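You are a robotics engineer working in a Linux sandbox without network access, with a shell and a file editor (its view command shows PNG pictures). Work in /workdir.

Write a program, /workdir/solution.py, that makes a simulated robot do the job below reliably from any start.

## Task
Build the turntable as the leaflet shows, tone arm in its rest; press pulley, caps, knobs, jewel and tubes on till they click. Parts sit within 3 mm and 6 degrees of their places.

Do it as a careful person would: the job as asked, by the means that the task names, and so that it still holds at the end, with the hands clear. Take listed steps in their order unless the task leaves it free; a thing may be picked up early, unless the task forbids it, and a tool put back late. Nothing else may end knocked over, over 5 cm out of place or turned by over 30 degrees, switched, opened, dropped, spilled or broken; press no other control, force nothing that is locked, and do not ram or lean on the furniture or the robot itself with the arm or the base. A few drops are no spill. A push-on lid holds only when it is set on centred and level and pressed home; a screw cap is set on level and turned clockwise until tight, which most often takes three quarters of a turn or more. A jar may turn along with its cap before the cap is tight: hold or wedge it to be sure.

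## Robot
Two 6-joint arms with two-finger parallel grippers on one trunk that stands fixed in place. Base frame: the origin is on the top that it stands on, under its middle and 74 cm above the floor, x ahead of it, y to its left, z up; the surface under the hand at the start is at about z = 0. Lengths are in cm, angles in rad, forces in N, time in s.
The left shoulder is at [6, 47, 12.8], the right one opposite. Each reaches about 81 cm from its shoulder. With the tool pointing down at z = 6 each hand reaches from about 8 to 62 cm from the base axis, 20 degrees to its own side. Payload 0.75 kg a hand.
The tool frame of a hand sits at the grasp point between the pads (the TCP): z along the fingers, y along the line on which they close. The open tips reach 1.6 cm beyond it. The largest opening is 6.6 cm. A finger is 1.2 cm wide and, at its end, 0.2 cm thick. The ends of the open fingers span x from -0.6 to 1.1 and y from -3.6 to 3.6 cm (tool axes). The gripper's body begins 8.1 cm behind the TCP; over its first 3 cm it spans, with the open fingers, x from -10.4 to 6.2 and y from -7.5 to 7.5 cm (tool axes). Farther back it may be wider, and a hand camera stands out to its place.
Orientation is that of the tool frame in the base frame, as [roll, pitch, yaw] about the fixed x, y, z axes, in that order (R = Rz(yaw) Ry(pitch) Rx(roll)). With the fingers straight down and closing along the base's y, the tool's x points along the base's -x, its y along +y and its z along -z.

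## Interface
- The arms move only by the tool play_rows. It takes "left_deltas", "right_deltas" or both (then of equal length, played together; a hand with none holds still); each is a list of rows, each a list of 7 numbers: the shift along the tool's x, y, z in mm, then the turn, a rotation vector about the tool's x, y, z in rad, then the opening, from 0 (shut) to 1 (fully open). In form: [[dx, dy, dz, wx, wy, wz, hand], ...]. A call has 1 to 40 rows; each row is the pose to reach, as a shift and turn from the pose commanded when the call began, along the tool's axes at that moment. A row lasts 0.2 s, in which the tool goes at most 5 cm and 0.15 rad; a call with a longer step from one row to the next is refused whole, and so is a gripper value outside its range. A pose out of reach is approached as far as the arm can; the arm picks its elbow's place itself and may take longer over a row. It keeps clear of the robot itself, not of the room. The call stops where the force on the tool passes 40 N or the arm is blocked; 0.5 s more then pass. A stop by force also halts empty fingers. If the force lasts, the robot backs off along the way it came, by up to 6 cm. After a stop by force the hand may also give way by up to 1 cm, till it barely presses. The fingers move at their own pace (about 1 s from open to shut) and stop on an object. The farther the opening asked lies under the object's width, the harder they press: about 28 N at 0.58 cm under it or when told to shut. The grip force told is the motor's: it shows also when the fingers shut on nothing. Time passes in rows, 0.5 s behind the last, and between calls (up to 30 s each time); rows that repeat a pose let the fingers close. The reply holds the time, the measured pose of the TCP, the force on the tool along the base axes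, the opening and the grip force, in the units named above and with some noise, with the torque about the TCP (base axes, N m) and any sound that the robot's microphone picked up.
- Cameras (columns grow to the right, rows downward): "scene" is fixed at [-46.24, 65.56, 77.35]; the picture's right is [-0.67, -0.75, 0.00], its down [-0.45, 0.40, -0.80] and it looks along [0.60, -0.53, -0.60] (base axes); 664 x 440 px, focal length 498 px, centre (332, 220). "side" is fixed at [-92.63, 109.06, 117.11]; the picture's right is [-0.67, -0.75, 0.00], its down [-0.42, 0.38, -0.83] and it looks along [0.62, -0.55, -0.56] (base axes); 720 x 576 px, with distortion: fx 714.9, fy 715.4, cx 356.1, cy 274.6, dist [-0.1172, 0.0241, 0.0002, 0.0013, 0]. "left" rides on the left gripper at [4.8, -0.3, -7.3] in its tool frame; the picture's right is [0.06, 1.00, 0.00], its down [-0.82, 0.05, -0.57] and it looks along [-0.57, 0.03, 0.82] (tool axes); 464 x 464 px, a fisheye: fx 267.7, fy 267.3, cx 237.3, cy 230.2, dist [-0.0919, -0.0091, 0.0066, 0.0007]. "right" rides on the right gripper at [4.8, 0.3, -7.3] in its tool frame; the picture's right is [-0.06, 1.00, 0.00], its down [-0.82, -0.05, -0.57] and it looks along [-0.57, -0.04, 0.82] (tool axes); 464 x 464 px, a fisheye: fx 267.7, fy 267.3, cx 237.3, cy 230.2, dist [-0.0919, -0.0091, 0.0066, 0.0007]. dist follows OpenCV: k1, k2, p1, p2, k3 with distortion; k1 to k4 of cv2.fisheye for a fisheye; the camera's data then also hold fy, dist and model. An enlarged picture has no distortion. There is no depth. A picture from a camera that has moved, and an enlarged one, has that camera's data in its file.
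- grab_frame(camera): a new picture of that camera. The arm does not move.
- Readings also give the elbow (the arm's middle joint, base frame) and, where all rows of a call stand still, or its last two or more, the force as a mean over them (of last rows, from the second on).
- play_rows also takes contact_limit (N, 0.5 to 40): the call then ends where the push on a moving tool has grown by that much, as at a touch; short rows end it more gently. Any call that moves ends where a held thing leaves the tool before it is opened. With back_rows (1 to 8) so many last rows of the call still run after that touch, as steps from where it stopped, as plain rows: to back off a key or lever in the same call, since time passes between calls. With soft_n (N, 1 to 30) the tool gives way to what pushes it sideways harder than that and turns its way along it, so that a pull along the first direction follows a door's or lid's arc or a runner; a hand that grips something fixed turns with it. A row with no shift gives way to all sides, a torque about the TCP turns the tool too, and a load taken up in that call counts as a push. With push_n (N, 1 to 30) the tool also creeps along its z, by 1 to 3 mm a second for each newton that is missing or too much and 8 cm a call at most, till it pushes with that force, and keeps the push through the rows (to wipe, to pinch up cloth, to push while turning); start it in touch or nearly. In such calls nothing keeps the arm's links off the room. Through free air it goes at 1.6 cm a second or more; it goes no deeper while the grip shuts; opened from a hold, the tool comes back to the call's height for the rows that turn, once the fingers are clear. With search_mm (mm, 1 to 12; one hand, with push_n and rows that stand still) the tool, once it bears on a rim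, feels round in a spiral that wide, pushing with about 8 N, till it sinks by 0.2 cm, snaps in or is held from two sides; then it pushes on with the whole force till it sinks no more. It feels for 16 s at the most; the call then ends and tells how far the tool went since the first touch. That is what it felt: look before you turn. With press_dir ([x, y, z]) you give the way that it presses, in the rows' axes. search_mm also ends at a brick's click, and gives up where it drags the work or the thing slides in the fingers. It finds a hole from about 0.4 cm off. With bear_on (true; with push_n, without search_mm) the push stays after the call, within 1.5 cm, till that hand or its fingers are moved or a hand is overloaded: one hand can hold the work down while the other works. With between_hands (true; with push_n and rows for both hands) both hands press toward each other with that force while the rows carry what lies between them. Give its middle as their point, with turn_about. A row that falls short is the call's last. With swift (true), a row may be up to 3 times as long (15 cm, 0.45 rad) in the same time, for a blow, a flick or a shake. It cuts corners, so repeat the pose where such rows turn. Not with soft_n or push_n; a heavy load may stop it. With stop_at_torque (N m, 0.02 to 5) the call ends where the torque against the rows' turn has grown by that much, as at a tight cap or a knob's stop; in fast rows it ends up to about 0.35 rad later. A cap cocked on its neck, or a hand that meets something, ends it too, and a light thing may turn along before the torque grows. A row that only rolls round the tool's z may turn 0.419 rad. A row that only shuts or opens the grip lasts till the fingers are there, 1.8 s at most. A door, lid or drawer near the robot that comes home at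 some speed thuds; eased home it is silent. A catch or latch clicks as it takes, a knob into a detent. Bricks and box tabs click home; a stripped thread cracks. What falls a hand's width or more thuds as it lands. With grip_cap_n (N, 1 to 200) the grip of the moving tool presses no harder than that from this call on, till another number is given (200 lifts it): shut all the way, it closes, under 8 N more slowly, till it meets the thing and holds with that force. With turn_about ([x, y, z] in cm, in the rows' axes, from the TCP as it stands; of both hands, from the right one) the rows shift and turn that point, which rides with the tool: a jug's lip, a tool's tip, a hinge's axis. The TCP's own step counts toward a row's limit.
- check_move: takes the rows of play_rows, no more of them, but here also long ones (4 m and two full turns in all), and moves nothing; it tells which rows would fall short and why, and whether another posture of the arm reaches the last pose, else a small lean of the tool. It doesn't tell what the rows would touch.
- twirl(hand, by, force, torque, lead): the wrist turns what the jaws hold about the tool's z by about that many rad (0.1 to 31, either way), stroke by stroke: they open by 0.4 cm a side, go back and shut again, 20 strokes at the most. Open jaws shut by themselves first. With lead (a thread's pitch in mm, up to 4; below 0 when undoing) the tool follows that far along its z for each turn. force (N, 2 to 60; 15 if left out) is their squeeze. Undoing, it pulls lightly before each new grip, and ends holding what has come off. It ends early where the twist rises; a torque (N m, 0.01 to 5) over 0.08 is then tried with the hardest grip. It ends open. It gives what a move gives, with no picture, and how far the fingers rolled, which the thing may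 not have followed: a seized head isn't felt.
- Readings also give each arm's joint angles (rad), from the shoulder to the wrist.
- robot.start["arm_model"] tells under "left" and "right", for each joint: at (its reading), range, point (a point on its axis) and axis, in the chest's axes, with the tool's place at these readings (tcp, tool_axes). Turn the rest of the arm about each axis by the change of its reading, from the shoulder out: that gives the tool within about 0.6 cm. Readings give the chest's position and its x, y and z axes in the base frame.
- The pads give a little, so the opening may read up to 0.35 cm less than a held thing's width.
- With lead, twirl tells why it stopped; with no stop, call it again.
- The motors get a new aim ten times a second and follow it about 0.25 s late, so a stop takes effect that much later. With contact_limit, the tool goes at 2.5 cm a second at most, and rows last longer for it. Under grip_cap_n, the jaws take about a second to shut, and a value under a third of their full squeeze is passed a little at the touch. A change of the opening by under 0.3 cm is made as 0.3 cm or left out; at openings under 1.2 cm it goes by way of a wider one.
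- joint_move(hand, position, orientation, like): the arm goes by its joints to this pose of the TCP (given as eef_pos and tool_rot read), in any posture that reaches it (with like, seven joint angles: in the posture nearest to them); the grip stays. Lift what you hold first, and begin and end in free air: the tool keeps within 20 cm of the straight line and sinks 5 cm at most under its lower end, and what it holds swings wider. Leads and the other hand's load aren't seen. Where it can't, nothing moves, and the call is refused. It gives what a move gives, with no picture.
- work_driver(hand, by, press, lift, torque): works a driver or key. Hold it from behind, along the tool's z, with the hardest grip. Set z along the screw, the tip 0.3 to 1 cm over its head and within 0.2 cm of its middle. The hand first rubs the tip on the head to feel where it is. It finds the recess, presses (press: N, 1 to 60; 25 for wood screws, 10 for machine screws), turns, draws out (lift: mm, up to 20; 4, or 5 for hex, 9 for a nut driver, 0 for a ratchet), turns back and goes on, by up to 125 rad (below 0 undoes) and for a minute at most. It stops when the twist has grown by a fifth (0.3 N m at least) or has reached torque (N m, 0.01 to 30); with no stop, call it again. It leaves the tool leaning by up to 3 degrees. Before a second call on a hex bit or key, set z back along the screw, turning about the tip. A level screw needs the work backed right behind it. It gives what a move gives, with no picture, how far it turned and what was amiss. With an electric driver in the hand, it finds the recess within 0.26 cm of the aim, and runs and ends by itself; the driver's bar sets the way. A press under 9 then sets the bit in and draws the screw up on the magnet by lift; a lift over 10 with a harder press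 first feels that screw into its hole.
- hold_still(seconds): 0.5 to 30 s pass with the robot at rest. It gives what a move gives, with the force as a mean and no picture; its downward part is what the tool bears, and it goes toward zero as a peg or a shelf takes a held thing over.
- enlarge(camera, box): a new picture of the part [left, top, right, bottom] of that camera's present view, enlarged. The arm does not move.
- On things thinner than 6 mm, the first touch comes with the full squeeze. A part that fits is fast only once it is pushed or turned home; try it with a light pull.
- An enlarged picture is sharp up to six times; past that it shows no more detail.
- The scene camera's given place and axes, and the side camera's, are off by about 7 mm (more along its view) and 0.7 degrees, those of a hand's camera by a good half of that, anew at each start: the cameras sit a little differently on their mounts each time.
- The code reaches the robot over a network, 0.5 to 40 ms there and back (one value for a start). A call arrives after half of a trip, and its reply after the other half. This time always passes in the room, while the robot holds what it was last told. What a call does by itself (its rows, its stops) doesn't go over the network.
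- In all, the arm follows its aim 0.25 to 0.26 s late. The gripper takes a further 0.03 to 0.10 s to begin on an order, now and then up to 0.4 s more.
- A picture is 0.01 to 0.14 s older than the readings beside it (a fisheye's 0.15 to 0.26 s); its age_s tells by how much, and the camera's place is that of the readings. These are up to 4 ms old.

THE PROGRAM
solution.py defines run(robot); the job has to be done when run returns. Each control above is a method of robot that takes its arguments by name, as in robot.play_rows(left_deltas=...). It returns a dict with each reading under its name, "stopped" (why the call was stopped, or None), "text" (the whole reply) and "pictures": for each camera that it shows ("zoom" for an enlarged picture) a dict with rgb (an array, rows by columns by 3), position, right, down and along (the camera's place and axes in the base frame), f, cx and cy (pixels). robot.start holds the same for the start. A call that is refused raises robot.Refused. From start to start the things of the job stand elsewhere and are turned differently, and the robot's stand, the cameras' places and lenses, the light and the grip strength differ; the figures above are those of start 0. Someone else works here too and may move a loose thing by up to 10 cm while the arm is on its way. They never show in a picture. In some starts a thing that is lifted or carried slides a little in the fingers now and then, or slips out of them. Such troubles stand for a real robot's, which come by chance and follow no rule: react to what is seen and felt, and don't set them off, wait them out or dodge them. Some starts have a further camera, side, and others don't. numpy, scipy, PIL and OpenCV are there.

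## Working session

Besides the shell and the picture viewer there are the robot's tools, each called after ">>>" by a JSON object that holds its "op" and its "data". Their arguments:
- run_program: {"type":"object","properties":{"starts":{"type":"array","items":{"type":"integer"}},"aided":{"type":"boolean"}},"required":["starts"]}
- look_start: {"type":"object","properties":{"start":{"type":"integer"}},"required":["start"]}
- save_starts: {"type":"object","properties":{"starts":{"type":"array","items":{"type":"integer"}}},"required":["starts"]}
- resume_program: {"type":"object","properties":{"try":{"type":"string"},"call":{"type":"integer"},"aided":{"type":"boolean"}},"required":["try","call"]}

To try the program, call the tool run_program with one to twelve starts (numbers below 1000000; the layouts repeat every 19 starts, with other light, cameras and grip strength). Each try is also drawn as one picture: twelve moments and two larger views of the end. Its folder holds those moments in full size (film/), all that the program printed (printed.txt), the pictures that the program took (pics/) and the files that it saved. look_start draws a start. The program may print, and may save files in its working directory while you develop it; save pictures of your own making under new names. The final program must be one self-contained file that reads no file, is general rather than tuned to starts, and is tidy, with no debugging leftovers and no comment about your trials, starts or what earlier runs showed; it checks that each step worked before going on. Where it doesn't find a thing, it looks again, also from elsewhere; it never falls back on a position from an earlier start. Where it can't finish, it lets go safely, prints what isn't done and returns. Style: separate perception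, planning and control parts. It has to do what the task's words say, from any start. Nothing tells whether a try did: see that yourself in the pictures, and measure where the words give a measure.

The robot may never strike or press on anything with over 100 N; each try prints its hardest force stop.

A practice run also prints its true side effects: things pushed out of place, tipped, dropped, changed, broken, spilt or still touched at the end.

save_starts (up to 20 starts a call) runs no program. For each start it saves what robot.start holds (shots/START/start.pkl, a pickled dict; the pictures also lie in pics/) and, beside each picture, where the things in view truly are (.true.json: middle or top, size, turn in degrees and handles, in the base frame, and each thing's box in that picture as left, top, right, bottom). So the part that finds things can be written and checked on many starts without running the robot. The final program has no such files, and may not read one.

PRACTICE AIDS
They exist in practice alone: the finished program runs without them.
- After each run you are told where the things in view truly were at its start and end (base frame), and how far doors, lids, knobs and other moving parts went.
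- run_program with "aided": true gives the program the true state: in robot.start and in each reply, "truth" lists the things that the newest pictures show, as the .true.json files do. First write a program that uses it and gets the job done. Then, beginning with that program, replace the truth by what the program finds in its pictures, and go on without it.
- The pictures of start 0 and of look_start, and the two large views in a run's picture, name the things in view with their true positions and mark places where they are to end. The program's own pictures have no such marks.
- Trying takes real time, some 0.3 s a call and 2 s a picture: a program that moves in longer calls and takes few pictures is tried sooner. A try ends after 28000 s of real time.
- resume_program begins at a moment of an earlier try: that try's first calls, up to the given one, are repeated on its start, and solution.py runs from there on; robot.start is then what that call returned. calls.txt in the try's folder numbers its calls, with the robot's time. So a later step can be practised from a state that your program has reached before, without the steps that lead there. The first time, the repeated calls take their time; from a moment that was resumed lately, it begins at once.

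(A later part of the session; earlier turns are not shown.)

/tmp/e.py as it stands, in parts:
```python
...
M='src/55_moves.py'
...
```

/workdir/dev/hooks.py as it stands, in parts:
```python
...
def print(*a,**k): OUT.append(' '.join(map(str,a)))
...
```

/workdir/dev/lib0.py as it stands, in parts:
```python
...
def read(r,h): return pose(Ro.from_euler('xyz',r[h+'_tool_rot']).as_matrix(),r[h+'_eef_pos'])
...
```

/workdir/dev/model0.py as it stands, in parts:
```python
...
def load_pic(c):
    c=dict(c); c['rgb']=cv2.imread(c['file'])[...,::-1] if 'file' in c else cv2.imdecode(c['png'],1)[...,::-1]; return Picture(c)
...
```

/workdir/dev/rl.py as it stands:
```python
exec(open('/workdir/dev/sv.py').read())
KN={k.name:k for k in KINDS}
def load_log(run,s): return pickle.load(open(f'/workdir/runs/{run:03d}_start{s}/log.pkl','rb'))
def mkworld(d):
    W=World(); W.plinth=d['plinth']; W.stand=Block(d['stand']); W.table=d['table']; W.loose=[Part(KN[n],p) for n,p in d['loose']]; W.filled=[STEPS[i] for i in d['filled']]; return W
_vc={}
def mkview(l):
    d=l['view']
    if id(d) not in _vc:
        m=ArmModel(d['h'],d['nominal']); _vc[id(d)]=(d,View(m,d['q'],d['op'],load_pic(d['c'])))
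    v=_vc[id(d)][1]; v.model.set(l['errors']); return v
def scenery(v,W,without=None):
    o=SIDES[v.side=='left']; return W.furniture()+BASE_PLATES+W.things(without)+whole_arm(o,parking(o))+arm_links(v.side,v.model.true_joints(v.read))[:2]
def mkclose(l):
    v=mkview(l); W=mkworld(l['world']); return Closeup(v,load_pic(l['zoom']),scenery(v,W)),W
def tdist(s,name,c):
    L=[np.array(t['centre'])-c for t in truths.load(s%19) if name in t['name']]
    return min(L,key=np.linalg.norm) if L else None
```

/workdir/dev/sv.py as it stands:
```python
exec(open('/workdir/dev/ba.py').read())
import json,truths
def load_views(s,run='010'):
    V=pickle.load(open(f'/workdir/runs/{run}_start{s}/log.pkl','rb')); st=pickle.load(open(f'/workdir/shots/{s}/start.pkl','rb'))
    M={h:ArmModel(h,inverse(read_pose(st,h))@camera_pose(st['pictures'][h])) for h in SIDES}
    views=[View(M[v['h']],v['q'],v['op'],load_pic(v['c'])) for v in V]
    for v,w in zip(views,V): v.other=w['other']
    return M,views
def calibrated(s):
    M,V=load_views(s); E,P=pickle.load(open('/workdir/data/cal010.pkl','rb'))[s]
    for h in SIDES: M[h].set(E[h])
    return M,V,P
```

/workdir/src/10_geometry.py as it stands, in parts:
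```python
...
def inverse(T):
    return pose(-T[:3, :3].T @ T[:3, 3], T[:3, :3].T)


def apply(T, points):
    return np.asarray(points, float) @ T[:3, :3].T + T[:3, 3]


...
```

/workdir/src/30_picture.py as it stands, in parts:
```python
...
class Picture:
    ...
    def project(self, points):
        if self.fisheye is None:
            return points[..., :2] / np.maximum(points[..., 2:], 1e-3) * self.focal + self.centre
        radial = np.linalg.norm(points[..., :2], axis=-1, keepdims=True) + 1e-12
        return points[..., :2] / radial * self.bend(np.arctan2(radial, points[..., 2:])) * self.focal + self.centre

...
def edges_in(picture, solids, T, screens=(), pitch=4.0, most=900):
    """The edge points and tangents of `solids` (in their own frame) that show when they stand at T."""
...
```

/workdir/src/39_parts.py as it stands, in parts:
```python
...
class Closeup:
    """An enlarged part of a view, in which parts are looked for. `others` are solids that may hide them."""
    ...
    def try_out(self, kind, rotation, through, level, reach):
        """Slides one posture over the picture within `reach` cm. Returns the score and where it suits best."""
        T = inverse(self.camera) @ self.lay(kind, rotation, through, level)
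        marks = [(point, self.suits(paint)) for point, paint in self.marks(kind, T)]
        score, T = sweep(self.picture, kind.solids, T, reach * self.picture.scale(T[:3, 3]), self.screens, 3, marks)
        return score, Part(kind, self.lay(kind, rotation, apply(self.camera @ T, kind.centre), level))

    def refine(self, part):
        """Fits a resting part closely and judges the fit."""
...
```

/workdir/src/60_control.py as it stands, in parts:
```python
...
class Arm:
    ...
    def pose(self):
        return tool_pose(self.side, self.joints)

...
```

```bash
cd /workdir && cut -c1-200 runs/026_start5/dev.txt | head -8; cat > /tmp/t2.py <<'E'
exec(open('/workdir/dev/rl.py').read())
import sys
Z=[load_pic(l['zoom']).rgb.astype(np.uint8) for l in load_log(int(sys.argv[1]),5) if l['what']=='zoom']
cv2.imwrite('/tmp/a.png',np.vstack([np.hstack([cv2.resize(i,(500,500)) for i in Z[k:k+3]]) for k in (0,3)])[...,::-1])
E
python3 /tmp/t2.py 26
```

```text
1 motor pulley call 109
 poke ('right', 20, 0, 0.37, 0.0) [50.29, 37.29, 61.63, -0.0, 61.08, 0.0]
8 9.99 [0.02, 0.02, 0.14] False
16 20.88 [-0.01, 0.0, 0.03] True
24 29.48 [-0.02, 0.01, 0.0] True
30 31.51 [-0.04, -0.01, -0.02] True
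Stopped: x.
Not done: motor pulley (on, but not heard to click), idler wheel, thrust bearing, drive drum, idler cap, lamp jewel, knob, knob, knob, capacitor, tube, tube, tube, platter, spindle cap, arm rest, arm 
```

View /tmp/a.png

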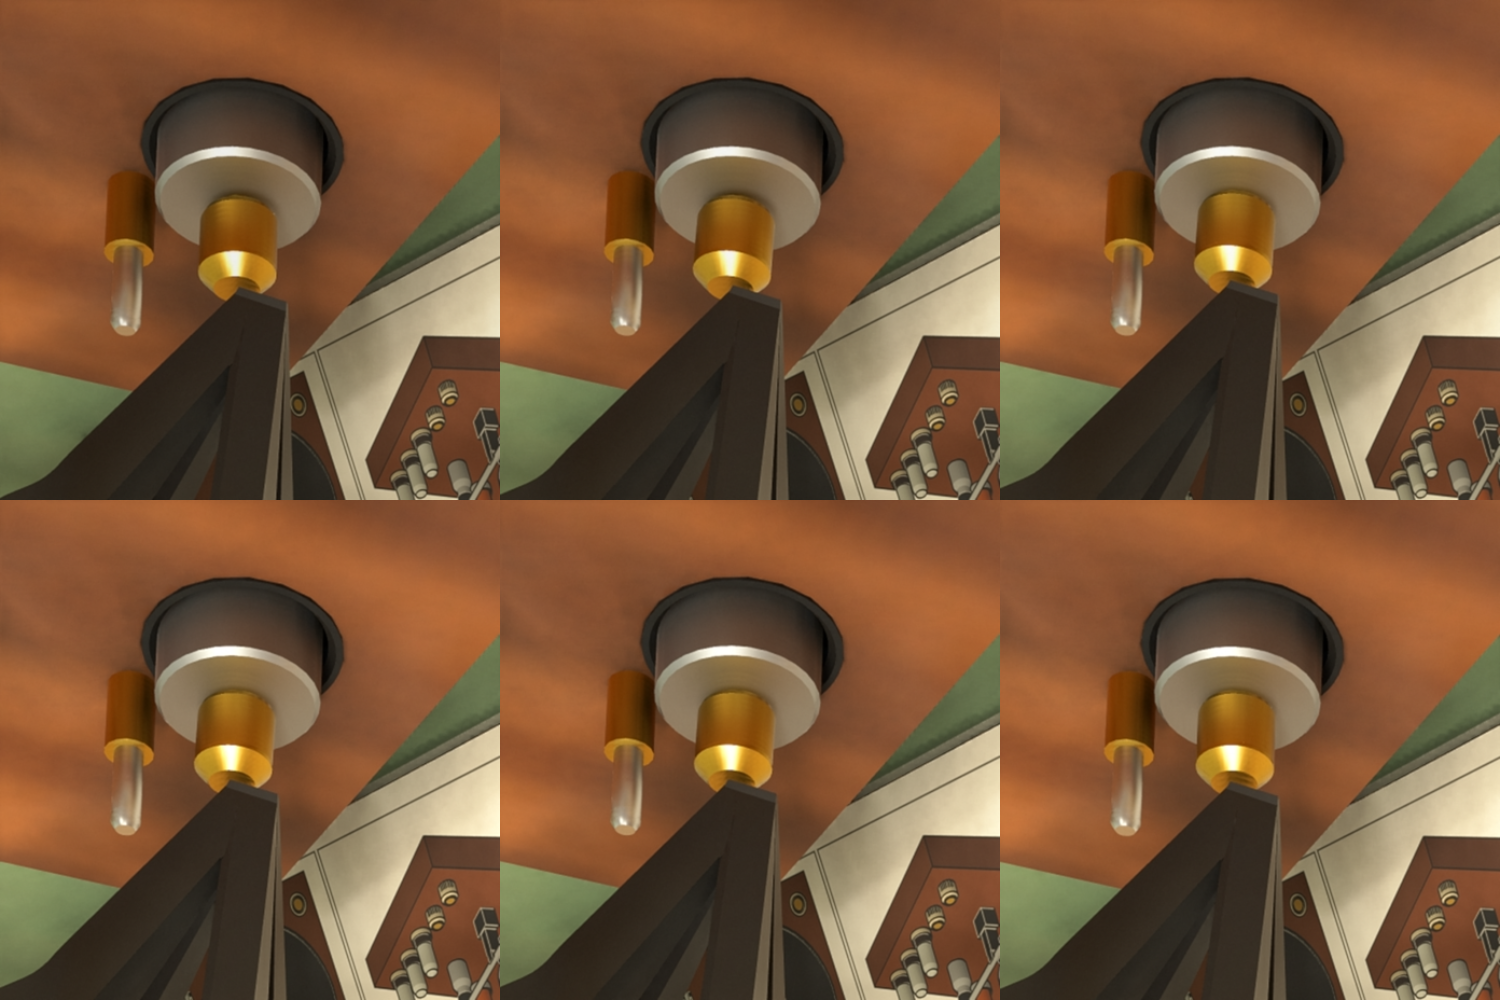

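```bash
cd /workdir && cat > /tmp/t.py <<'E'
exec(open('/workdir/dev/rl.py').read())
ims=[]
for s,step in ((13,19),(14,5),(15,2)):
    L=load_log(19,s); M=[l for l in L if l['what']=='move' and l['step']==step][0]; l=[l for l in L if l['what']=='look' and l['n']>M['n'] and l['phase']=='pick'][0]
    v=mkview(l); W=mkworld(l['world']); part=min([p for p in W.loose if p.kind.name==M['kind']],key=lambda p:np.linalg.norm(p.pose-M['pose']))
    cu=Closeup(v,v.picture,scenery(v,W,part)); b=cu.refine(cu.try_out(part.kind,part.pose[:3,:3],part.centre,part.level,1.5)[1])
    print(s,part.centre,b.part.centre,f'{b.edges:.2f} {b.colours:.2f} {b.ground:.2f} {b.score:.2f}')
    im=cv2.resize(cu.picture.rgb.astype(np.uint8),None,fx=2,fy=2); T=inverse(cu.camera)@b.part.pose
    for p in cu.picture.project(apply(T,edges_in(cu.picture,part.kind.solids,T,cu.screens)[0])): cv2.circle(im,tuple(np.round(2*p+.5).astype(int)),1,(255,0,0),-1)
    ims.append(im[200:700,214:714])
cv2.imwrite('/tmp/a.png',np.hstack(ims)[...,::-1])
E
python3 /tmp/t.py
```

```text
13 [39.952 -2.     0.665] [39.939 -2.064  0.675] 0.50 0.08 1.00 0.34
14 [ 35.25  -52.823   0.511] [ 37.021 -51.364   0.529] 0.03 0.01 1.00 0.05
15 [13.527  5.045  0.482] [13.584  3.453  0.448] 0.04 0.06 1.00 0.09
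```

View /tmp/a.png

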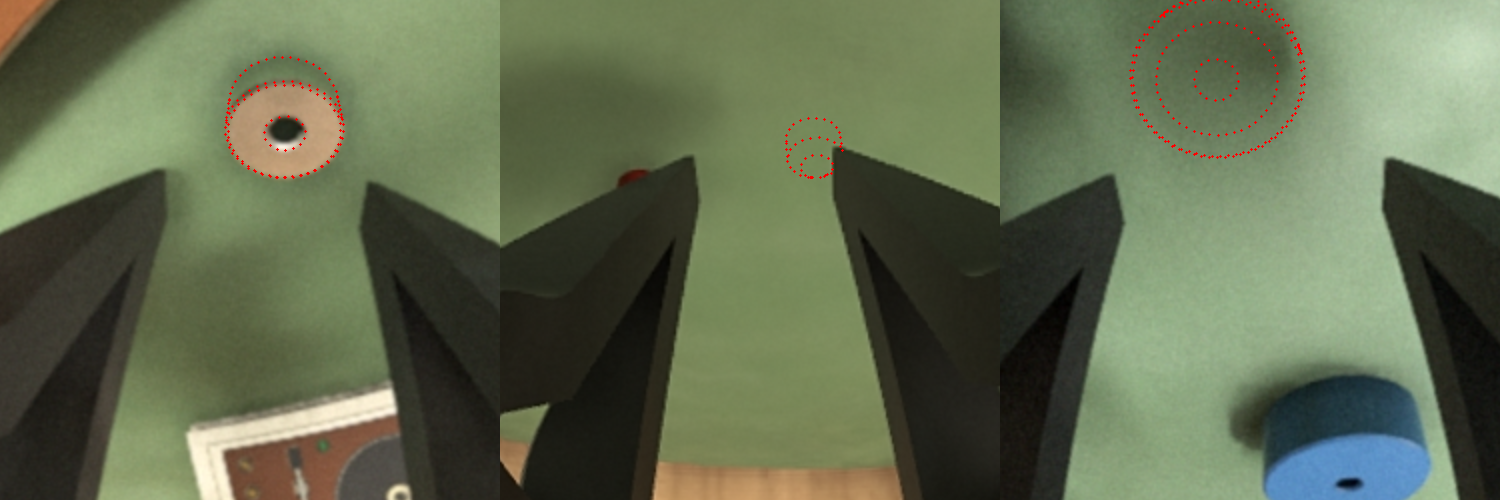

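```bash
cd /workdir && ls && wc -l src/*
```

```text
data
dev
exp
pics
runs
shots
solution.py
src
start0
    13 src/00_head.py
   266 src/10_geometry.py
   191 src/15_kit.py
    75 src/18_arm.py
    28 src/20_hand.py
   130 src/22_room.py
   195 src/30_picture.py
    90 src/35_calibration.py
   197 src/38_view.py
   210 src/39_parts.py
   211 src/50_routes.py
   269 src/55_moves.py
   155 src/60_control.py
    87 src/65_rig.py
   182 src/70_scout.py
   252 src/80_fitter.py
    16 src/90_run.py
  2567 total
```

```bash
cd /workdir && cat src/00_head* src/10_geometry* src/15_kit* src/18_arm* src/20_hand*
```

```text
import collections
import copy
import functools
import itertools
import math
from dataclasses import dataclass, field

import cv2
import numpy as np
from scipy.optimize import least_squares, linear_sum_assignment
from scipy.spatial import ConvexHull
from scipy.spatial.transform import Rotation

# =============================================================================
# Geometry: poses, and the three kinds of solid that everything is described with
# =============================================================================

UP = np.array([0.0, 0.0, 1.0])


def rot(vector):
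    return Rotation.from_rotvec(vector).as_matrix()


def rotvec(matrix):
    return Rotation.from_matrix(matrix).as_rotvec()


def rot_y(angle):
    c, s = math.cos(angle), math.sin(angle)
    return np.array([[c, 0.0, s], [0.0, 1.0, 0.0], [-s, 0.0, c]])


def rot_z(angle):
    c, s = math.cos(angle), math.sin(angle)
    return np.array([[c, -s, 0.0], [s, c, 0.0], [0.0, 0.0, 1.0]])


def pose(position=(0.0, 0.0, 0.0), rotation=None):
    T = np.eye(4)
    T[:3, 3] = position
    if rotation is not None:
        T[:3, :3] = rotation
    return T


def inverse(T):
    return pose(-T[:3, :3].T @ T[:3, 3], T[:3, :3].T)


def apply(T, points):
    return np.asarray(points, float) @ T[:3, :3].T + T[:3, 3]


def shifted(T, shift):
    return pose(T[:3, 3] + shift, T[:3, :3])


def nudged(T, step):
    """T shifted by step[:3] and turned about its own origin by step[3:], both in the outer axes."""
    return pose(T[:3, 3] + step[:3], rot(step[3:]) @ T[:3, :3])


def difference(T, origin):
    """The step that nudges `origin` into T."""
    return np.concatenate([T[:3, 3] - origin[:3, 3], rotvec(T[:3, :3] @ origin[:3, :3].T)])


def unit(vector):
    return vector / (np.linalg.norm(vector, axis=-1, keepdims=True) + 1e-12)


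def wrap(angle):
    return (angle + math.pi) % (2 * math.pi) - math.pi


def yaw_of(T):
    return math.atan2(T[1, 0], T[0, 0])


def turn_between(a, b):
    """The shortest rotation that takes direction a to direction b."""
    axis = np.cross(a, b)
    return rot(unit(axis) * math.atan2(np.linalg.norm(axis), np.dot(a, b)))


def sample_line(a, b, spacing):
    count = max(2, int(np.linalg.norm(b - a) / spacing))
    share = (np.arange(count)[:, None] + 0.5) / count
    return a + share * (b - a), np.tile(unit(b - a), (count, 1))


def sample_circle(radius, z, spacing):
    count = max(10, int(2 * math.pi * radius / spacing))
    angle = np.arange(count) * 2 * math.pi / count
    c, s = np.cos(angle), np.sin(angle)
    return np.stack([radius * c, radius * s, np.full(count, z)], 1), np.stack([-s, c, 0 * s], 1)


class Lathe:
    """A turned solid. `profile` runs up its outside as (radius, height).

    `rings` are the circles that show on it, if other than the profile's corners.
    """

    def __init__(self, profile, rings=None, at=None):
        self.profile = np.array(profile, float)
        self.rings = list(profile if rings is None else rings)
        self.at = np.eye(4) if at is None else at
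        self.radius = self.profile[:, 0].max()
        self.foot, self.top = self.profile[0, 1], self.profile[-1, 1]
        self.cones = [(a, b) for a, b in zip(self.profile, self.profile[1:]) if b[1] > a[1]]
        self.centre = apply(self.at, [0, 0, (self.foot + self.top) / 2])
        self.extent = math.hypot(self.radius, (self.top - self.foot) / 2)
        self.slim = self.radius < 3.0 and self.top - self.foot > 0.15

    def moved(self, T):
        other = copy.copy(self)
        other.at, other.centre = T @ self.at, apply(T, self.centre)
        return other

    def edges(self, eye, spacing):
        """Points and tangents along all creases and along the outline as seen from `eye`."""
        eye = apply(inverse(self.at), eye)
        pieces = [(np.zeros((0, 3)),) * 2] + [sample_circle(r, z, spacing) for r, z in self.rings]
        away, bearing = math.hypot(eye[0], eye[1]), math.atan2(eye[1], eye[0])
        for (r0, z0), (r1, z1) in self.cones:
            level = r0 + (r1 - r0) * (eye[2] - z0) / (z1 - z0)
            if abs(level) < away and math.hypot(r1 - r0, z1 - z0) > 2 * spacing:
                for angle in bearing + np.array([-1, 1]) * math.acos(level / away):
                    out = np.array([math.cos(angle), math.sin(angle), 0.0])
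                    pieces.append(sample_line(out * r0 + UP * z0, out * r1 + UP * z1, spacing))
        points, tangents = map(np.concatenate, zip(*pieces))
        return apply(self.at, points), tangents @ self.at[:3, :3].T

    def hides(self, eye, points, skin=0.012):
        """For each point, whether this solid lies between it and the eye."""
        back = inverse(self.at)
        p = apply(back, points)
        d = apply(back, eye) - p
        dz = np.where(np.abs(d[:, 2]) < 1e-9, 1e-9, d[:, 2])
        hidden = np.zeros(len(p), bool)
        for (r0, z0), (r1, z1) in self.cones:
            ta, tb = (z0 + skin / 4 - p[:, 2]) / dz, (z1 - skin / 4 - p[:, 2]) / dz
            lo, hi = np.maximum(np.minimum(ta, tb), 0.0), np.minimum(np.maximum(ta, tb), 1.0)
            slope = (r1 - r0) / (z1 - z0)
            r, dr = r0 - skin + slope * (p[:, 2] - z0), slope * dz
            a = d[:, 0] ** 2 + d[:, 1] ** 2 - dr ** 2
            b = p[:, 0] * d[:, 0] + p[:, 1] * d[:, 1] - r * dr
            c = p[:, 0] ** 2 + p[:, 1] ** 2 - r ** 2
            for t in (lo, hi, np.clip(-b / np.maximum(a, 1e-9), lo, hi)):
                hidden |= (lo < hi) & ((a * t + 2 * b) * t + c < 0)
        return hidden

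    def distance(self, points):
        """Signed distance from the solid, taken as a stack of cylinders."""
        p = apply(inverse(self.at), points)
        radial = np.hypot(p[..., 0], p[..., 1])
        nearest = np.inf
        for (r0, z0), (r1, z1) in self.cones:
            out, off = radial - max(r0, r1), np.maximum(z0 - p[..., 2], p[..., 2] - z1)
            gap = np.hypot(np.maximum(out, 0), np.maximum(off, 0)) + np.minimum(np.maximum(out, off), 0)
            nearest = np.minimum(nearest, gap)
        return nearest

    def surface(self, spacing):
        """Points spread over the side and the ends."""
        heights = np.linspace(self.foot, self.top, int((self.top - self.foot) / spacing) + 2)
        circles = [(np.interp(z, self.profile[:, 1], self.profile[:, 0]), z) for z in heights]
        circles += [(r, self.foot) for r in np.arange(0, self.profile[0, 0], spacing)]
        return apply(self.at, np.concatenate([sample_circle(r, z, spacing)[0] for r, z in circles]))


class Block:
    """A convex solid with the given corners. `creases`, if given, pairs the corners of the edges that show."""

    def __init__(self, corners, creases=None):
        self.corners = np.array(corners, float)
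        hull = ConvexHull(self.corners)
        self.planes = hull.equations[np.unique(hull.equations.round(6), axis=0, return_index=True)[1]]
        self.creases = creases or [np.delete(simplex, k) for i, simplex in enumerate(hull.simplices)
                                   for k, j in enumerate(hull.neighbors[i])
                                   if i < j and hull.equations[i, :3] @ hull.equations[j, :3] < 0.97]
        self.centre = (self.corners.min(0) + self.corners.max(0)) / 2
        self.extent = np.linalg.norm(self.corners - self.centre, axis=1).max()
        self.slim = self.extent < 4.0

    def moved(self, T):
        other = copy.copy(self)
        normals = self.planes[:, :3] @ T[:3, :3].T
        other.planes = np.column_stack([normals, self.planes[:, 3] - normals @ T[:3, 3]])
        other.corners, other.centre = apply(T, self.corners), apply(T, self.centre)
        return other

    def edges(self, eye, spacing):
        pieces = [sample_line(self.corners[i], self.corners[j], spacing) for i, j in self.creases]
        return tuple(map(np.concatenate, zip(*pieces)))

    def hides(self, eye, points, skin=0.012):
        height = points @ self.planes[:, :3].T + self.planes[:, 3] + skin
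        rate = (eye - points) @ self.planes[:, :3].T
        t = -height / np.where(np.abs(rate) < 1e-9, 1e-9, rate)
        return np.where(rate <= -1e-9, t, 0.0).max(1).clip(0) < np.where(rate > -1e-9, t, 1.0).min(1).clip(None, 1)

    def distance(self, points):
        """Signed distance from the farthest face plane: never more than the true distance."""
        return (points @ self.planes[:, :3].T + self.planes[:, 3]).max(-1)

    def surface(self, spacing):
        low, high = self.corners.min(0), self.corners.max(0)
        axes = [np.linspace(a, b, int((b - a) / spacing) + 2) for a, b in zip(low, high)]
        grid = np.stack(np.meshgrid(*axes), -1).reshape(-1, 3)
        depth = self.distance(grid)
        return np.concatenate([self.corners, self.edges(None, spacing)[0], grid[(depth < 1e-6) & (depth > -spacing / 2)]])


class Ball:
    slim = True

    def __init__(self, centre, radius):
        self.centre, self.extent = np.array(centre, float), radius

    def moved(self, T):
        return Ball(apply(T, self.centre), self.extent)

    def edges(self, eye, spacing):
        forward = self.extent ** 2 / np.linalg.norm(eye - self.centre)
        points, tangents = sample_circle(math.sqrt(self.extent ** 2 - forward ** 2), forward, spacing)
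        facing = turn_between(UP, unit(eye - self.centre))
        return self.centre + points @ facing.T, tangents @ facing.T

    def hides(self, eye, points, skin=0.012):
        rays = unit(eye - points)
        return self.distance(points + rays * ((self.centre - points) * rays).sum(1, keepdims=True).clip(0)) < -skin

    def distance(self, points):
        return np.linalg.norm(points - self.centre, axis=-1) - self.extent

    def surface(self, spacing):
        angles = np.linspace(0, math.pi, int(math.pi * self.extent / spacing) + 2)
        circles = [sample_circle(self.extent * math.sin(a), self.extent * math.cos(a), spacing)[0] for a in angles]
        return self.centre + np.concatenate(circles)


def box(x, y, z):
    return Block(list(itertools.product(x, y, z)))


def post(x, y, profile, rings=None):
    return Lathe(profile, rings, pose((x, y, 0.0)))


def rod(start, end, radius):
    along = np.subtract(end, start)
    return Lathe([(radius, 0.0), (radius, np.linalg.norm(along))], [], pose(start, turn_between(UP, unit(along))))


def moved(solids, T):
    return [solid.moved(T) for solid in solids]


def hidden_by(solids, eye, points):
    """For each point, whether any of the solids hides it from the eye."""
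    hidden = np.zeros(len(points), bool)
    rays = unit(points - eye)
    for solid in solids:
        to_centre = solid.centre - eye
        near = ~hidden & (to_centre @ to_centre - (rays @ to_centre) ** 2 < solid.extent ** 2)
        if near.any():
            hidden[near] = solid.hides(eye, points[near])
    return hidden


def visible_edges(solids, eye, spacing):
    points, tangents = map(np.concatenate, zip(*[solid.edges(eye, spacing) for solid in solids]))
    seen = ~hidden_by(solids, eye, points)
    return points[seen], tangents[seen]


# =============================================================================
# The kit: shapes of the plinth and the parts (cm), and the leaflet's steps
# =============================================================================

DECK_HEIGHT = 4.6     # the plinth's frame lies in the middle of its deck


def pin(x, y, radius, foot, top):
    tip = max(radius - 0.12, radius * 2 / 3)
    return post(x, y, [(radius, foot), (radius, top - 0.22), (tip, top)], [(radius, foot), (tip, top)])


def socket(x, y, outer, inner, height):
    return post(x, y, [(outer, 0.0), (outer, height - 0.13)], [(outer, 0.0), (outer, height), (inner, height - 0.12)])


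def knob_shaft(x, y):
    corners = [(x + 0.605 * math.sin(k * math.pi / 3), y + 0.605 * math.cos(k * math.pi / 3), z)
               for k in range(6) for z in (0.0, 0.21)]
    return [Block(corners), pin(x, y, 0.3, 0.21, 1.2)]


WELL, IDLER_PIN, SPINDLE = (-12.82, 0.5), (-11.14, 2.45), (-7.0, 0.5)
LAMP, CAPACITOR_RING, PILLAR_PIN, REST_PEG = (1.8, -9.0), (1.2, 8.8), (6.2, 5.5), (6.2, -3.5)
KNOB_SHAFTS = [(-14.9, -8.3), (13.8, -3.8), (13.8, -8.2)]
TUBE_SOCKETS = [(13.8, 8.5), (13.8, 4.6), (13.8, 0.7)]

PLINTH = [box((-17.0, 17.0), (-11.0, 11.0), (-3.72, 0.0)),
          post(*WELL, [(1.97, -0.1), (1.97, 0.02)], [(1.97, 0.025)]),
          post(*IDLER_PIN, [(0.5, 0.0), (0.5, 1.4)]), pin(*IDLER_PIN, 0.3, 1.4, 3.0),
          pin(*SPINDLE, 0.36, 0.0, 6.32),
          post(*LAMP, [(0.9, 0.0), (0.9, 0.23)], [(0.9, 0.23)]), pin(*LAMP, 0.4, 0.23, 1.03),
          socket(*CAPACITOR_RING, 1.325, 1.037, 1.0), pin(*PILLAR_PIN, 0.4, 0.0, 2.2),
          Block([(REST_PEG[0] + i * x, REST_PEG[1] + j * y, z) for i in (-1, 1) for j in (-1, 1)
                 for x, y, z in ((0.3, 0.6, 0.0), (0.3, 0.6, 1.41), (0.176, 0.475, 1.62))]),
          *[solid for shaft in KNOB_SHAFTS for solid in knob_shaft(*shaft)],
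          *[socket(*place, 1.428, 1.14, 0.7) for place in TUBE_SOCKETS]]


def wheel(radius, height, bore, *marks, chamfer=0.06):
    side = [(radius, chamfer), (radius, height - chamfer), (radius - chamfer, height)]
    return [Lathe([(radius - chamfer, 0.0), *side], side + [(r, height) for r in (bore, *marks)])]


def cap(radius, shoulder, crown, height, *marks):
    profile = [(radius, 0.0), (radius, shoulder), (crown, height)]
    return [Lathe(profile, profile + [(r, height) for r in marks])]


# Hues against that of the green table (see `hue`): the usual one, and its spread.
PAINTS = {"table": ((0.0, 0.0, -0.1), (0.05, 0.05, 0.35)), "wood": ((0.75, -0.12, -0.3), (0.17, 0.13, 0.35)),
          "black": ((0.16, 0.21, -0.8), (0.06, 0.07, 0.32)), "steel": ((0.15, 0.21, 0.2), (0.05, 0.05, 0.33)),
          "cream": ((0.19, 0.08, 0.25), (0.06, 0.07, 0.4)), "glass": ((0.1, 0.13, -0.38), (0.06, 0.08, 0.28)),
          "brass": ((0.41, -0.8, -0.4), (0.11, 0.28, 0.45)), "brown": ((0.37, 0.01, -0.8), (0.11, 0.08, 0.3)),
          "orange": ((0.62, -0.38, -0.25), (0.13, 0.18, 0.4)), "red": ((1.15, 0.07, -0.48), (0.16, 0.11, 0.32)),
          "green": ((-0.83, -0.48, -0.48), (0.18, 0.12, 0.3)), "blue": ((-0.2, 0.53, -0.15), (0.12, 0.12, 0.35))}


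def band(colour, radius, height):
    """A circle of points where a part has this colour."""
    return colour, sample_circle(radius + 0.005, height + 0.005, 0.35)[0]


def stripe(colour, start, end):
    return colour, sample_line(np.array(start), np.array(end), 0.25)[0]


def faces(colour, radius, height):
    """Such circles on the top and on the underside."""
    return [band(colour, radius, height), band(colour, radius, -0.01)]


@dataclass(frozen=True)
class Hold:
    """A place where the fingers can take a part."""
    width: float            # between the fingers
    height: float           # of the fingertips' ends above the part's foot
    spin: int = 0           # the way round the part (degrees)
    along: float = 0.0      # off its axis, along its y: good for carrying only


@dataclass(eq=False)
class Kind:
    """A kind of part. Its frame lies at its foot, z up along the axis by which it is fitted."""
    name: str
    solids: list
    paint: list
    holds: list
    turns: int = 0      # 0 if it is round, else how many ways round look the same

    def __post_init__(self):
        self.points = np.concatenate([solid.surface(0.3) for solid in self.solids])
        self.centre = (self.points.min(0) + self.points.max(0)) / 2
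        self.extent = np.linalg.norm(self.points - self.centre, axis=1).max()
        self.height = self.points[:, 2].max()
        self.painted = np.concatenate([points for _, points in self.paint])
        self.paints = [colour for colour, points in self.paint for _ in points]


MOTOR = Kind("motor",
             [Lathe([(1.5, 0.0), (1.6, 0.1), (1.6, 3.3), (1.5, 3.4)], [(1.6, 0.1), (1.6, 3.3), (1.5, 3.4), (0.42, 3.42)]),
              pin(0, 0, 0.2, 3.4, 4.6)],
             [band("steel", 1.2, 3.4), band("steel", 0.7, 3.4), band("brass", 0.3, 3.42)], [Hold(3.2, 2.65)])
PULLEY = Kind("motor pulley", cap(0.75, 1.0, 0.45, 1.3),
              [band("brass", 0.25, 1.3), band("brass", 0.6, 1.15), band("brass", 0.75, 0.5), band("brass", 0.55, -0.01)], [Hold(1.5, 0.35)])
IDLER = Kind("idler wheel", wheel(1.74, 0.9, 0.435, 1.2),
             faces("steel", 0.8, 0.9) + faces("black", 1.46, 0.9), [Hold(3.48, 0.25)])
BEARING = Kind("thrust bearing", wheel(1.1, 1.2, 0.495),
               faces("steel", 0.77, 1.2), [Hold(2.2, 0.35)])
DRUM = Kind("drive drum", wheel(2.7, 2.5, 0.495, chamfer=0.1),
            faces("blue", 1.0, 2.5) + faces("blue", 2.2, 2.5) + [band("blue", 2.7, 1.2)], [Hold(5.4, 1.4)])
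IDLER_CAP = Kind("idler cap", cap(0.7, 0.75, 0.4, 1.05),
                 [band("red", 0.2, 1.05), band("red", 0.55, 0.9), band("red", 0.7, 0.4), band("red", 0.55, -0.01)], [Hold(1.4, 0.22)])
JEWEL = Kind("lamp jewel", cap(0.8, 1.1, 0.5, 1.4),
             [band("green", 0.25, 1.4), band("green", 0.65, 1.25), band("green", 0.8, 0.5), band("green", 0.65, -0.01)], [Hold(1.6, 0.35)])
KNOB = Kind("knob", cap(1.16, 1.42, 0.86, 1.72, 0.7),
            [band("brass", 0.4, 1.75), band("cream", 1.0, 1.58), band("cream", 1.16, 0.9), band("cream", 0.8, -0.01)], [Hold(2.3, 0.5)])
CAPACITOR = Kind("capacitor",
                 [Lathe([(0.9, 0.0), (1.0, 0.1), (1.0, 3.7), (0.9, 3.8)], [(1.0, 0.1), (0.9, 3.8), (0.7, 3.8)])],
                 [band("steel", 0.4, 3.8), band("orange", 0.82, 3.8), band("orange", 1.0, 3.0), band("orange", 1.0, 2.0),
                  band("orange", 0.7, -0.01)],
                 [Hold(2.0, 2.0)])
TUBE = Kind("tube",
            [Lathe([(1.0, 0.0), (1.1, 0.15), (1.1, 1.6), (1.06, 1.6), (1.06, 4.26)], [(1.0, 0.0), (1.1, 1.6)]),
             Ball((0.0, 0.0, 4.26), 1.06)],
            [band("brown", 1.1, 0.5), band("brown", 1.1, 1.15), band("glass", 1.06, 2.4), band("glass", 1.06, 3.4)],
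            [Hold(2.12, 2.3)])
PLATTER = Kind("platter",
               [Lathe([(9.0, 0.0), (9.0, 2.4), (8.9, 2.5), (1.9, 2.5), (1.9, 3.72), (1.82, 3.8)],
                      [(9.0, 2.4), (8.73, 2.5), (1.9, 2.51), (1.9, 3.72), (0.495, 3.8)])],
               [band("cream", 1.2, 3.8), band("black", 3.5, 2.5), band("black", 8.0, 2.5)], [Hold(3.8, 2.8)])
SPINDLE_CAP = Kind("spindle cap", cap(0.96, 1.05, 0.66, 1.35),
                   [band("black", 0.35, 1.35), band("black", 0.8, 1.2), band("black", 0.96, 0.5), band("black", 0.7, -0.01)], [Hold(1.92, 0.35)])
REST = Kind("arm rest",
            [box((-0.94, 0.94), (-1.2, 1.2), (0.0, 2.05)), box((-0.8, 0.8), (-0.56, 0.56), (2.05, 4.8)),
             *[Block([(side * x, y, z) for y in (-0.56, 0.56)
                      for x, z in ((0.5, 4.8), (0.8, 4.8), (0.8, 5.82), (0.5, 5.5))]) for side in (1, -1)]],
            [stripe("black", (x, y, 2.1), (x, y, 4.7)) for x, y in ((0.81, 0), (-0.81, 0), (0, 0.57), (0, -0.57))]
            + [stripe("black", (-0.6, y, z), (0.6, y, z)) for y, z in ((0.9, 2.06), (-0.9, 2.06), (0.0, 4.81))],
            [Hold(1.12, 3.0), Hold(1.6, 3.0, 90)], turns=2)
PILLAR = Kind("arm pillar",
              [Lathe([(1.3, 0.0), (1.3, 2.4), (0.9, 3.0), (0.9, 3.98)], [(1.3, 0.05), (1.3, 2.4), (0.9, 3.98)]),
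               pin(0, 0, 0.35, 3.98, 5.78)],
              [band("steel", 0.63, 3.98), band("steel", 0.08, 5.78)], [Hold(2.6, 1.3)])
TONE_ARM = Kind("tone arm",
                [Lathe([(1.07, 0.0), (1.07, 2.0)], [(1.07, 0.02), (1.07, 2.0), (0.48, 2.0)]),
                 box((-0.5, 0.5), (0.85, 4.3), (0.9, 1.6)), pin(0, 3.45, 0.3, 1.6, 3.05),
                 rod((0, -1.0, 1.3), (0, -12.1, 1.3), 0.33), box((-0.86, 0.86), (-15.25, -12.1), (1.0, 1.6)),
                 box((-0.72, 0.72), (-14.95, -12.8), (0.0, 1.0))],
                [band("black", 0.78, 2.0), stripe("black", (0, 1.3, 1.61), (0, 2.8, 1.61)),
                 stripe("steel", (0, -2.0, 1.64), (0, -11.0, 1.64)), stripe("black", (0, -12.5, 1.61), (0, -15.0, 1.61))],
                [Hold(2.14, 0.6, 90), Hold(2.14, 0.6, -90), Hold(0.66, 0.75, 90, -4.5), Hold(0.66, 0.75, -90, -4.5)],
                turns=1)
COUNTERWEIGHT = Kind("counterweight", wheel(1.25, 1.3, 0.435),
                     faces("steel", 0.8, 1.3), [Hold(2.5, 0.4)])


@dataclass(eq=False)
class Seat:
    """Where a part belongs, in the plinth's frame."""
    kind: Kind
    place: tuple
    height: float       # of the part's foot once it is home
    mouth: float        # of the part's foot when it first meets its pin or socket
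    clicks: bool = False

    @property
    def pose(self):
        return pose((*self.place, self.height))

    @property
    def solids(self):
        return moved(self.kind.solids, self.pose)


STEPS = [Seat(MOTOR, WELL, -2.4, 0.0),
         Seat(PULLEY, WELL, 1.3, 2.2, clicks=True),
         Seat(IDLER, IDLER_PIN, 1.4, 3.0), Seat(BEARING, SPINDLE, 0.0, 6.32),
         Seat(DRUM, SPINDLE, 1.2, 6.32), Seat(IDLER_CAP, IDLER_PIN, 2.35, 3.0, clicks=True),
         Seat(JEWEL, LAMP, 0.25, 1.03, clicks=True),
         *[Seat(KNOB, shaft, 0.25, 1.2, clicks=True) for shaft in KNOB_SHAFTS],
         Seat(CAPACITOR, CAPACITOR_RING, 0.0, 1.0),
         *[Seat(TUBE, place, 0.0, 0.7, clicks=True) for place in TUBE_SOCKETS],
         Seat(PLATTER, SPINDLE, 1.7, 4.3),
         Seat(SPINDLE_CAP, SPINDLE, 5.5, 6.32, clicks=True),
         Seat(REST, REST_PEG, 0.0, 1.62), Seat(PILLAR, PILLAR_PIN, 0.0, 2.2),
         Seat(TONE_ARM, PILLAR_PIN, 3.98, 5.78),
         Seat(COUNTERWEIGHT, (PILLAR_PIN[0], PILLAR_PIN[1] + 3.45), 5.45, 7.03)]
KINDS = list(dict.fromkeys(seat.kind for seat in STEPS))


# =============================================================================
# The robot: kinematics of an arm, and the shape of a hand
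# =============================================================================

SIDES = ("left", "right")
SHOULDER = {"left": np.array([6.0, 47.0, 12.8]), "right": np.array([6.0, -47.0, 12.8])}
UPPER_ARM, ELBOW_KINK = math.hypot(30.0, 5.955), math.atan2(5.955, 30.0)
FOREARM, WRIST_TO_TOOL = 30.0, 19.97

# Joints: waist, shoulder, elbow, forearm roll, wrist pitch, wrist roll. The limits leave room for calibration.
JOINT_LOW = np.array([-2.9, -1.7, 0.42, -2.9, 0.2, -2.9])
JOINT_HIGH = np.array([2.9, 1.19, 2.9, 2.9, 2.14, 2.9])
JOINT_STIFFNESS = np.array([43.0, 265.0, 227.0, 10.4, 37.0, 10.4])     # N m / rad


def joint_frames(side, q):
    """The axis of each joint, a point on that axis, and the tool's pose."""
    waist = rot_z(q[0])
    elbow = SHOULDER[side] + waist @ rot_y(q[1] + ELBOW_KINK)[:, 2] * UPPER_ARM
    forearm = waist @ rot_y(q[1] + q[2]) @ rot_z(q[3])
    wrist = elbow + forearm[:, 2] * FOREARM
    tool = forearm @ rot_y(q[4]) @ rot_z(q[5])
    axes = np.array([UP, waist[:, 1], waist[:, 1], forearm[:, 2], forearm[:, 1], tool[:, 2]])
    points = np.array([SHOULDER[side], SHOULDER[side], elbow, wrist, wrist, wrist])
    return axes, points, pose(wrist + tool[:, 2] * WRIST_TO_TOOL, tool)


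def tool_pose(side, q):
    return joint_frames(side, q)[2]


def joints_for(side, T):
    """The joint angles that give a tool pose; the arm is left stretched towards a pose that is too far."""
    wrist = T[:3, 3] - WRIST_TO_TOOL * T[:3, 2] - SHOULDER[side]
    waist, out = math.atan2(wrist[1], wrist[0]), math.hypot(wrist[0], wrist[1])
    cosine = min(max((wrist @ wrist - UPPER_ARM ** 2 - FOREARM ** 2) / (2 * UPPER_ARM * FOREARM), -1.0), 1.0)
    bend = math.acos(cosine)
    lean = math.atan2(out, wrist[2]) - math.atan2(FOREARM * math.sin(bend), UPPER_ARM + FOREARM * cosine)
    M = (rot_z(waist) @ rot_y(lean + bend)).T @ T[:3, :3]
    return np.array([waist, lean - ELBOW_KINK, bend + ELBOW_KINK, math.atan2(M[1, 2], M[0, 2]),
                     math.acos(min(max(M[2, 2], -1.0), 1.0)), math.atan2(M[2, 1], -M[2, 0])])


def within_limits(q, slack=0.0):
    return bool(np.all((q > JOINT_LOW - slack) & (q < JOINT_HIGH + slack)))


def gravity_load(side, q):
    """Roughly the torque (N m) that the arm's own weight puts on each joint."""
    axes, points, tool = joint_frames(side, q)
    shoulder, elbow, wrist = points[1:4]
    links = [(0.8, shoulder + 0.65 * (elbow - shoulder), 2), (0.9, (elbow + wrist) / 2, 3),
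             (1.0, wrist + 8 * tool[:3, 2] - 0.5 * tool[:3, 0], 6)]
    load = np.zeros(6)
    for mass, centre, joints in links:
        lever = centre - points[:joints]
        load[:joints] += 0.0981 * mass * (axes[:joints, 1] * lever[:, 0] - axes[:joints, 0] * lever[:, 1])
    return load


def wind_up(side, q, force, point):
    """How far each joint's aim must lead it for the hand to push with this force at this point."""
    axes, points, _ = joint_frames(side, q)
    return np.cross(axes, (point - points) / 100) @ force / JOINT_STIFFNESS


def hand_down(position, heading, tilt=0.0):
    """A tool pose with the fingers down, the camera looking towards `heading`, and the tips swung that way."""
    return pose(position, rot_z(heading) @ rot_y(math.pi - tilt))


def heading_to(side, point):
    return math.atan2(point[1] - SHOULDER[side][1], point[0] - SHOULDER[side][0])


# =============================================================================
# The hand's shape, in the tool frame
# =============================================================================

TIP_X, TIP_Z = 0.33, 1.6      # middle of the fingertips' ends
PINCH = np.array([TIP_X, 0.0, TIP_Z - 0.3])     # the point of the tool that is put on a part's axis
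FULL_OPENING = 6.6

# Sections through one shut finger, from the tip back: (z, least x, most x, inner y, outer y).
FINGER_SECTIONS = [(TIP_Z, -0.19, 0.85, -0.01, 0.04), (-2.0, -1.5, 1.62, 0.355, 1.51),
                   (-4.8, -3.2, 3.5, 0.6, 2.8), (-7.3, -2.8, 3.0, 0.5, 2.8)]

HAND_BODY = [box((-3.4, 3.6), (-7.7, 7.7), (-9.9, -7.35)),       # rail
             box((-11.2, -3.0), (-2.5, 2.5), (-14.0, -9.0)),     # bracket
             box((-3.2, 3.2), (-3.5, 3.5), (-22.0, -9.9)),       # wrist
             box((3.0, 6.4), (-1.4, 1.4), (-9.6, -7.0))]         # camera


@functools.lru_cache(maxsize=64)
def fingers(opening):
    """The solids of both fingers; the first two are the tips, with the edges that the hand's camera sees."""
    solids = []
    for pair in zip(FINGER_SECTIONS, FINGER_SECTIONS[1:]):
        corners = np.array([(x, y + opening / 2, z) for z, x0, x1, y0, y1 in pair for y in (y0, y1) for x in (x0, x1)])
        solids += [Block(corners * [1, side, 1], [(0, 1), (0, 4), (3, 7)]) for side in (1, -1)]
    return solids
```

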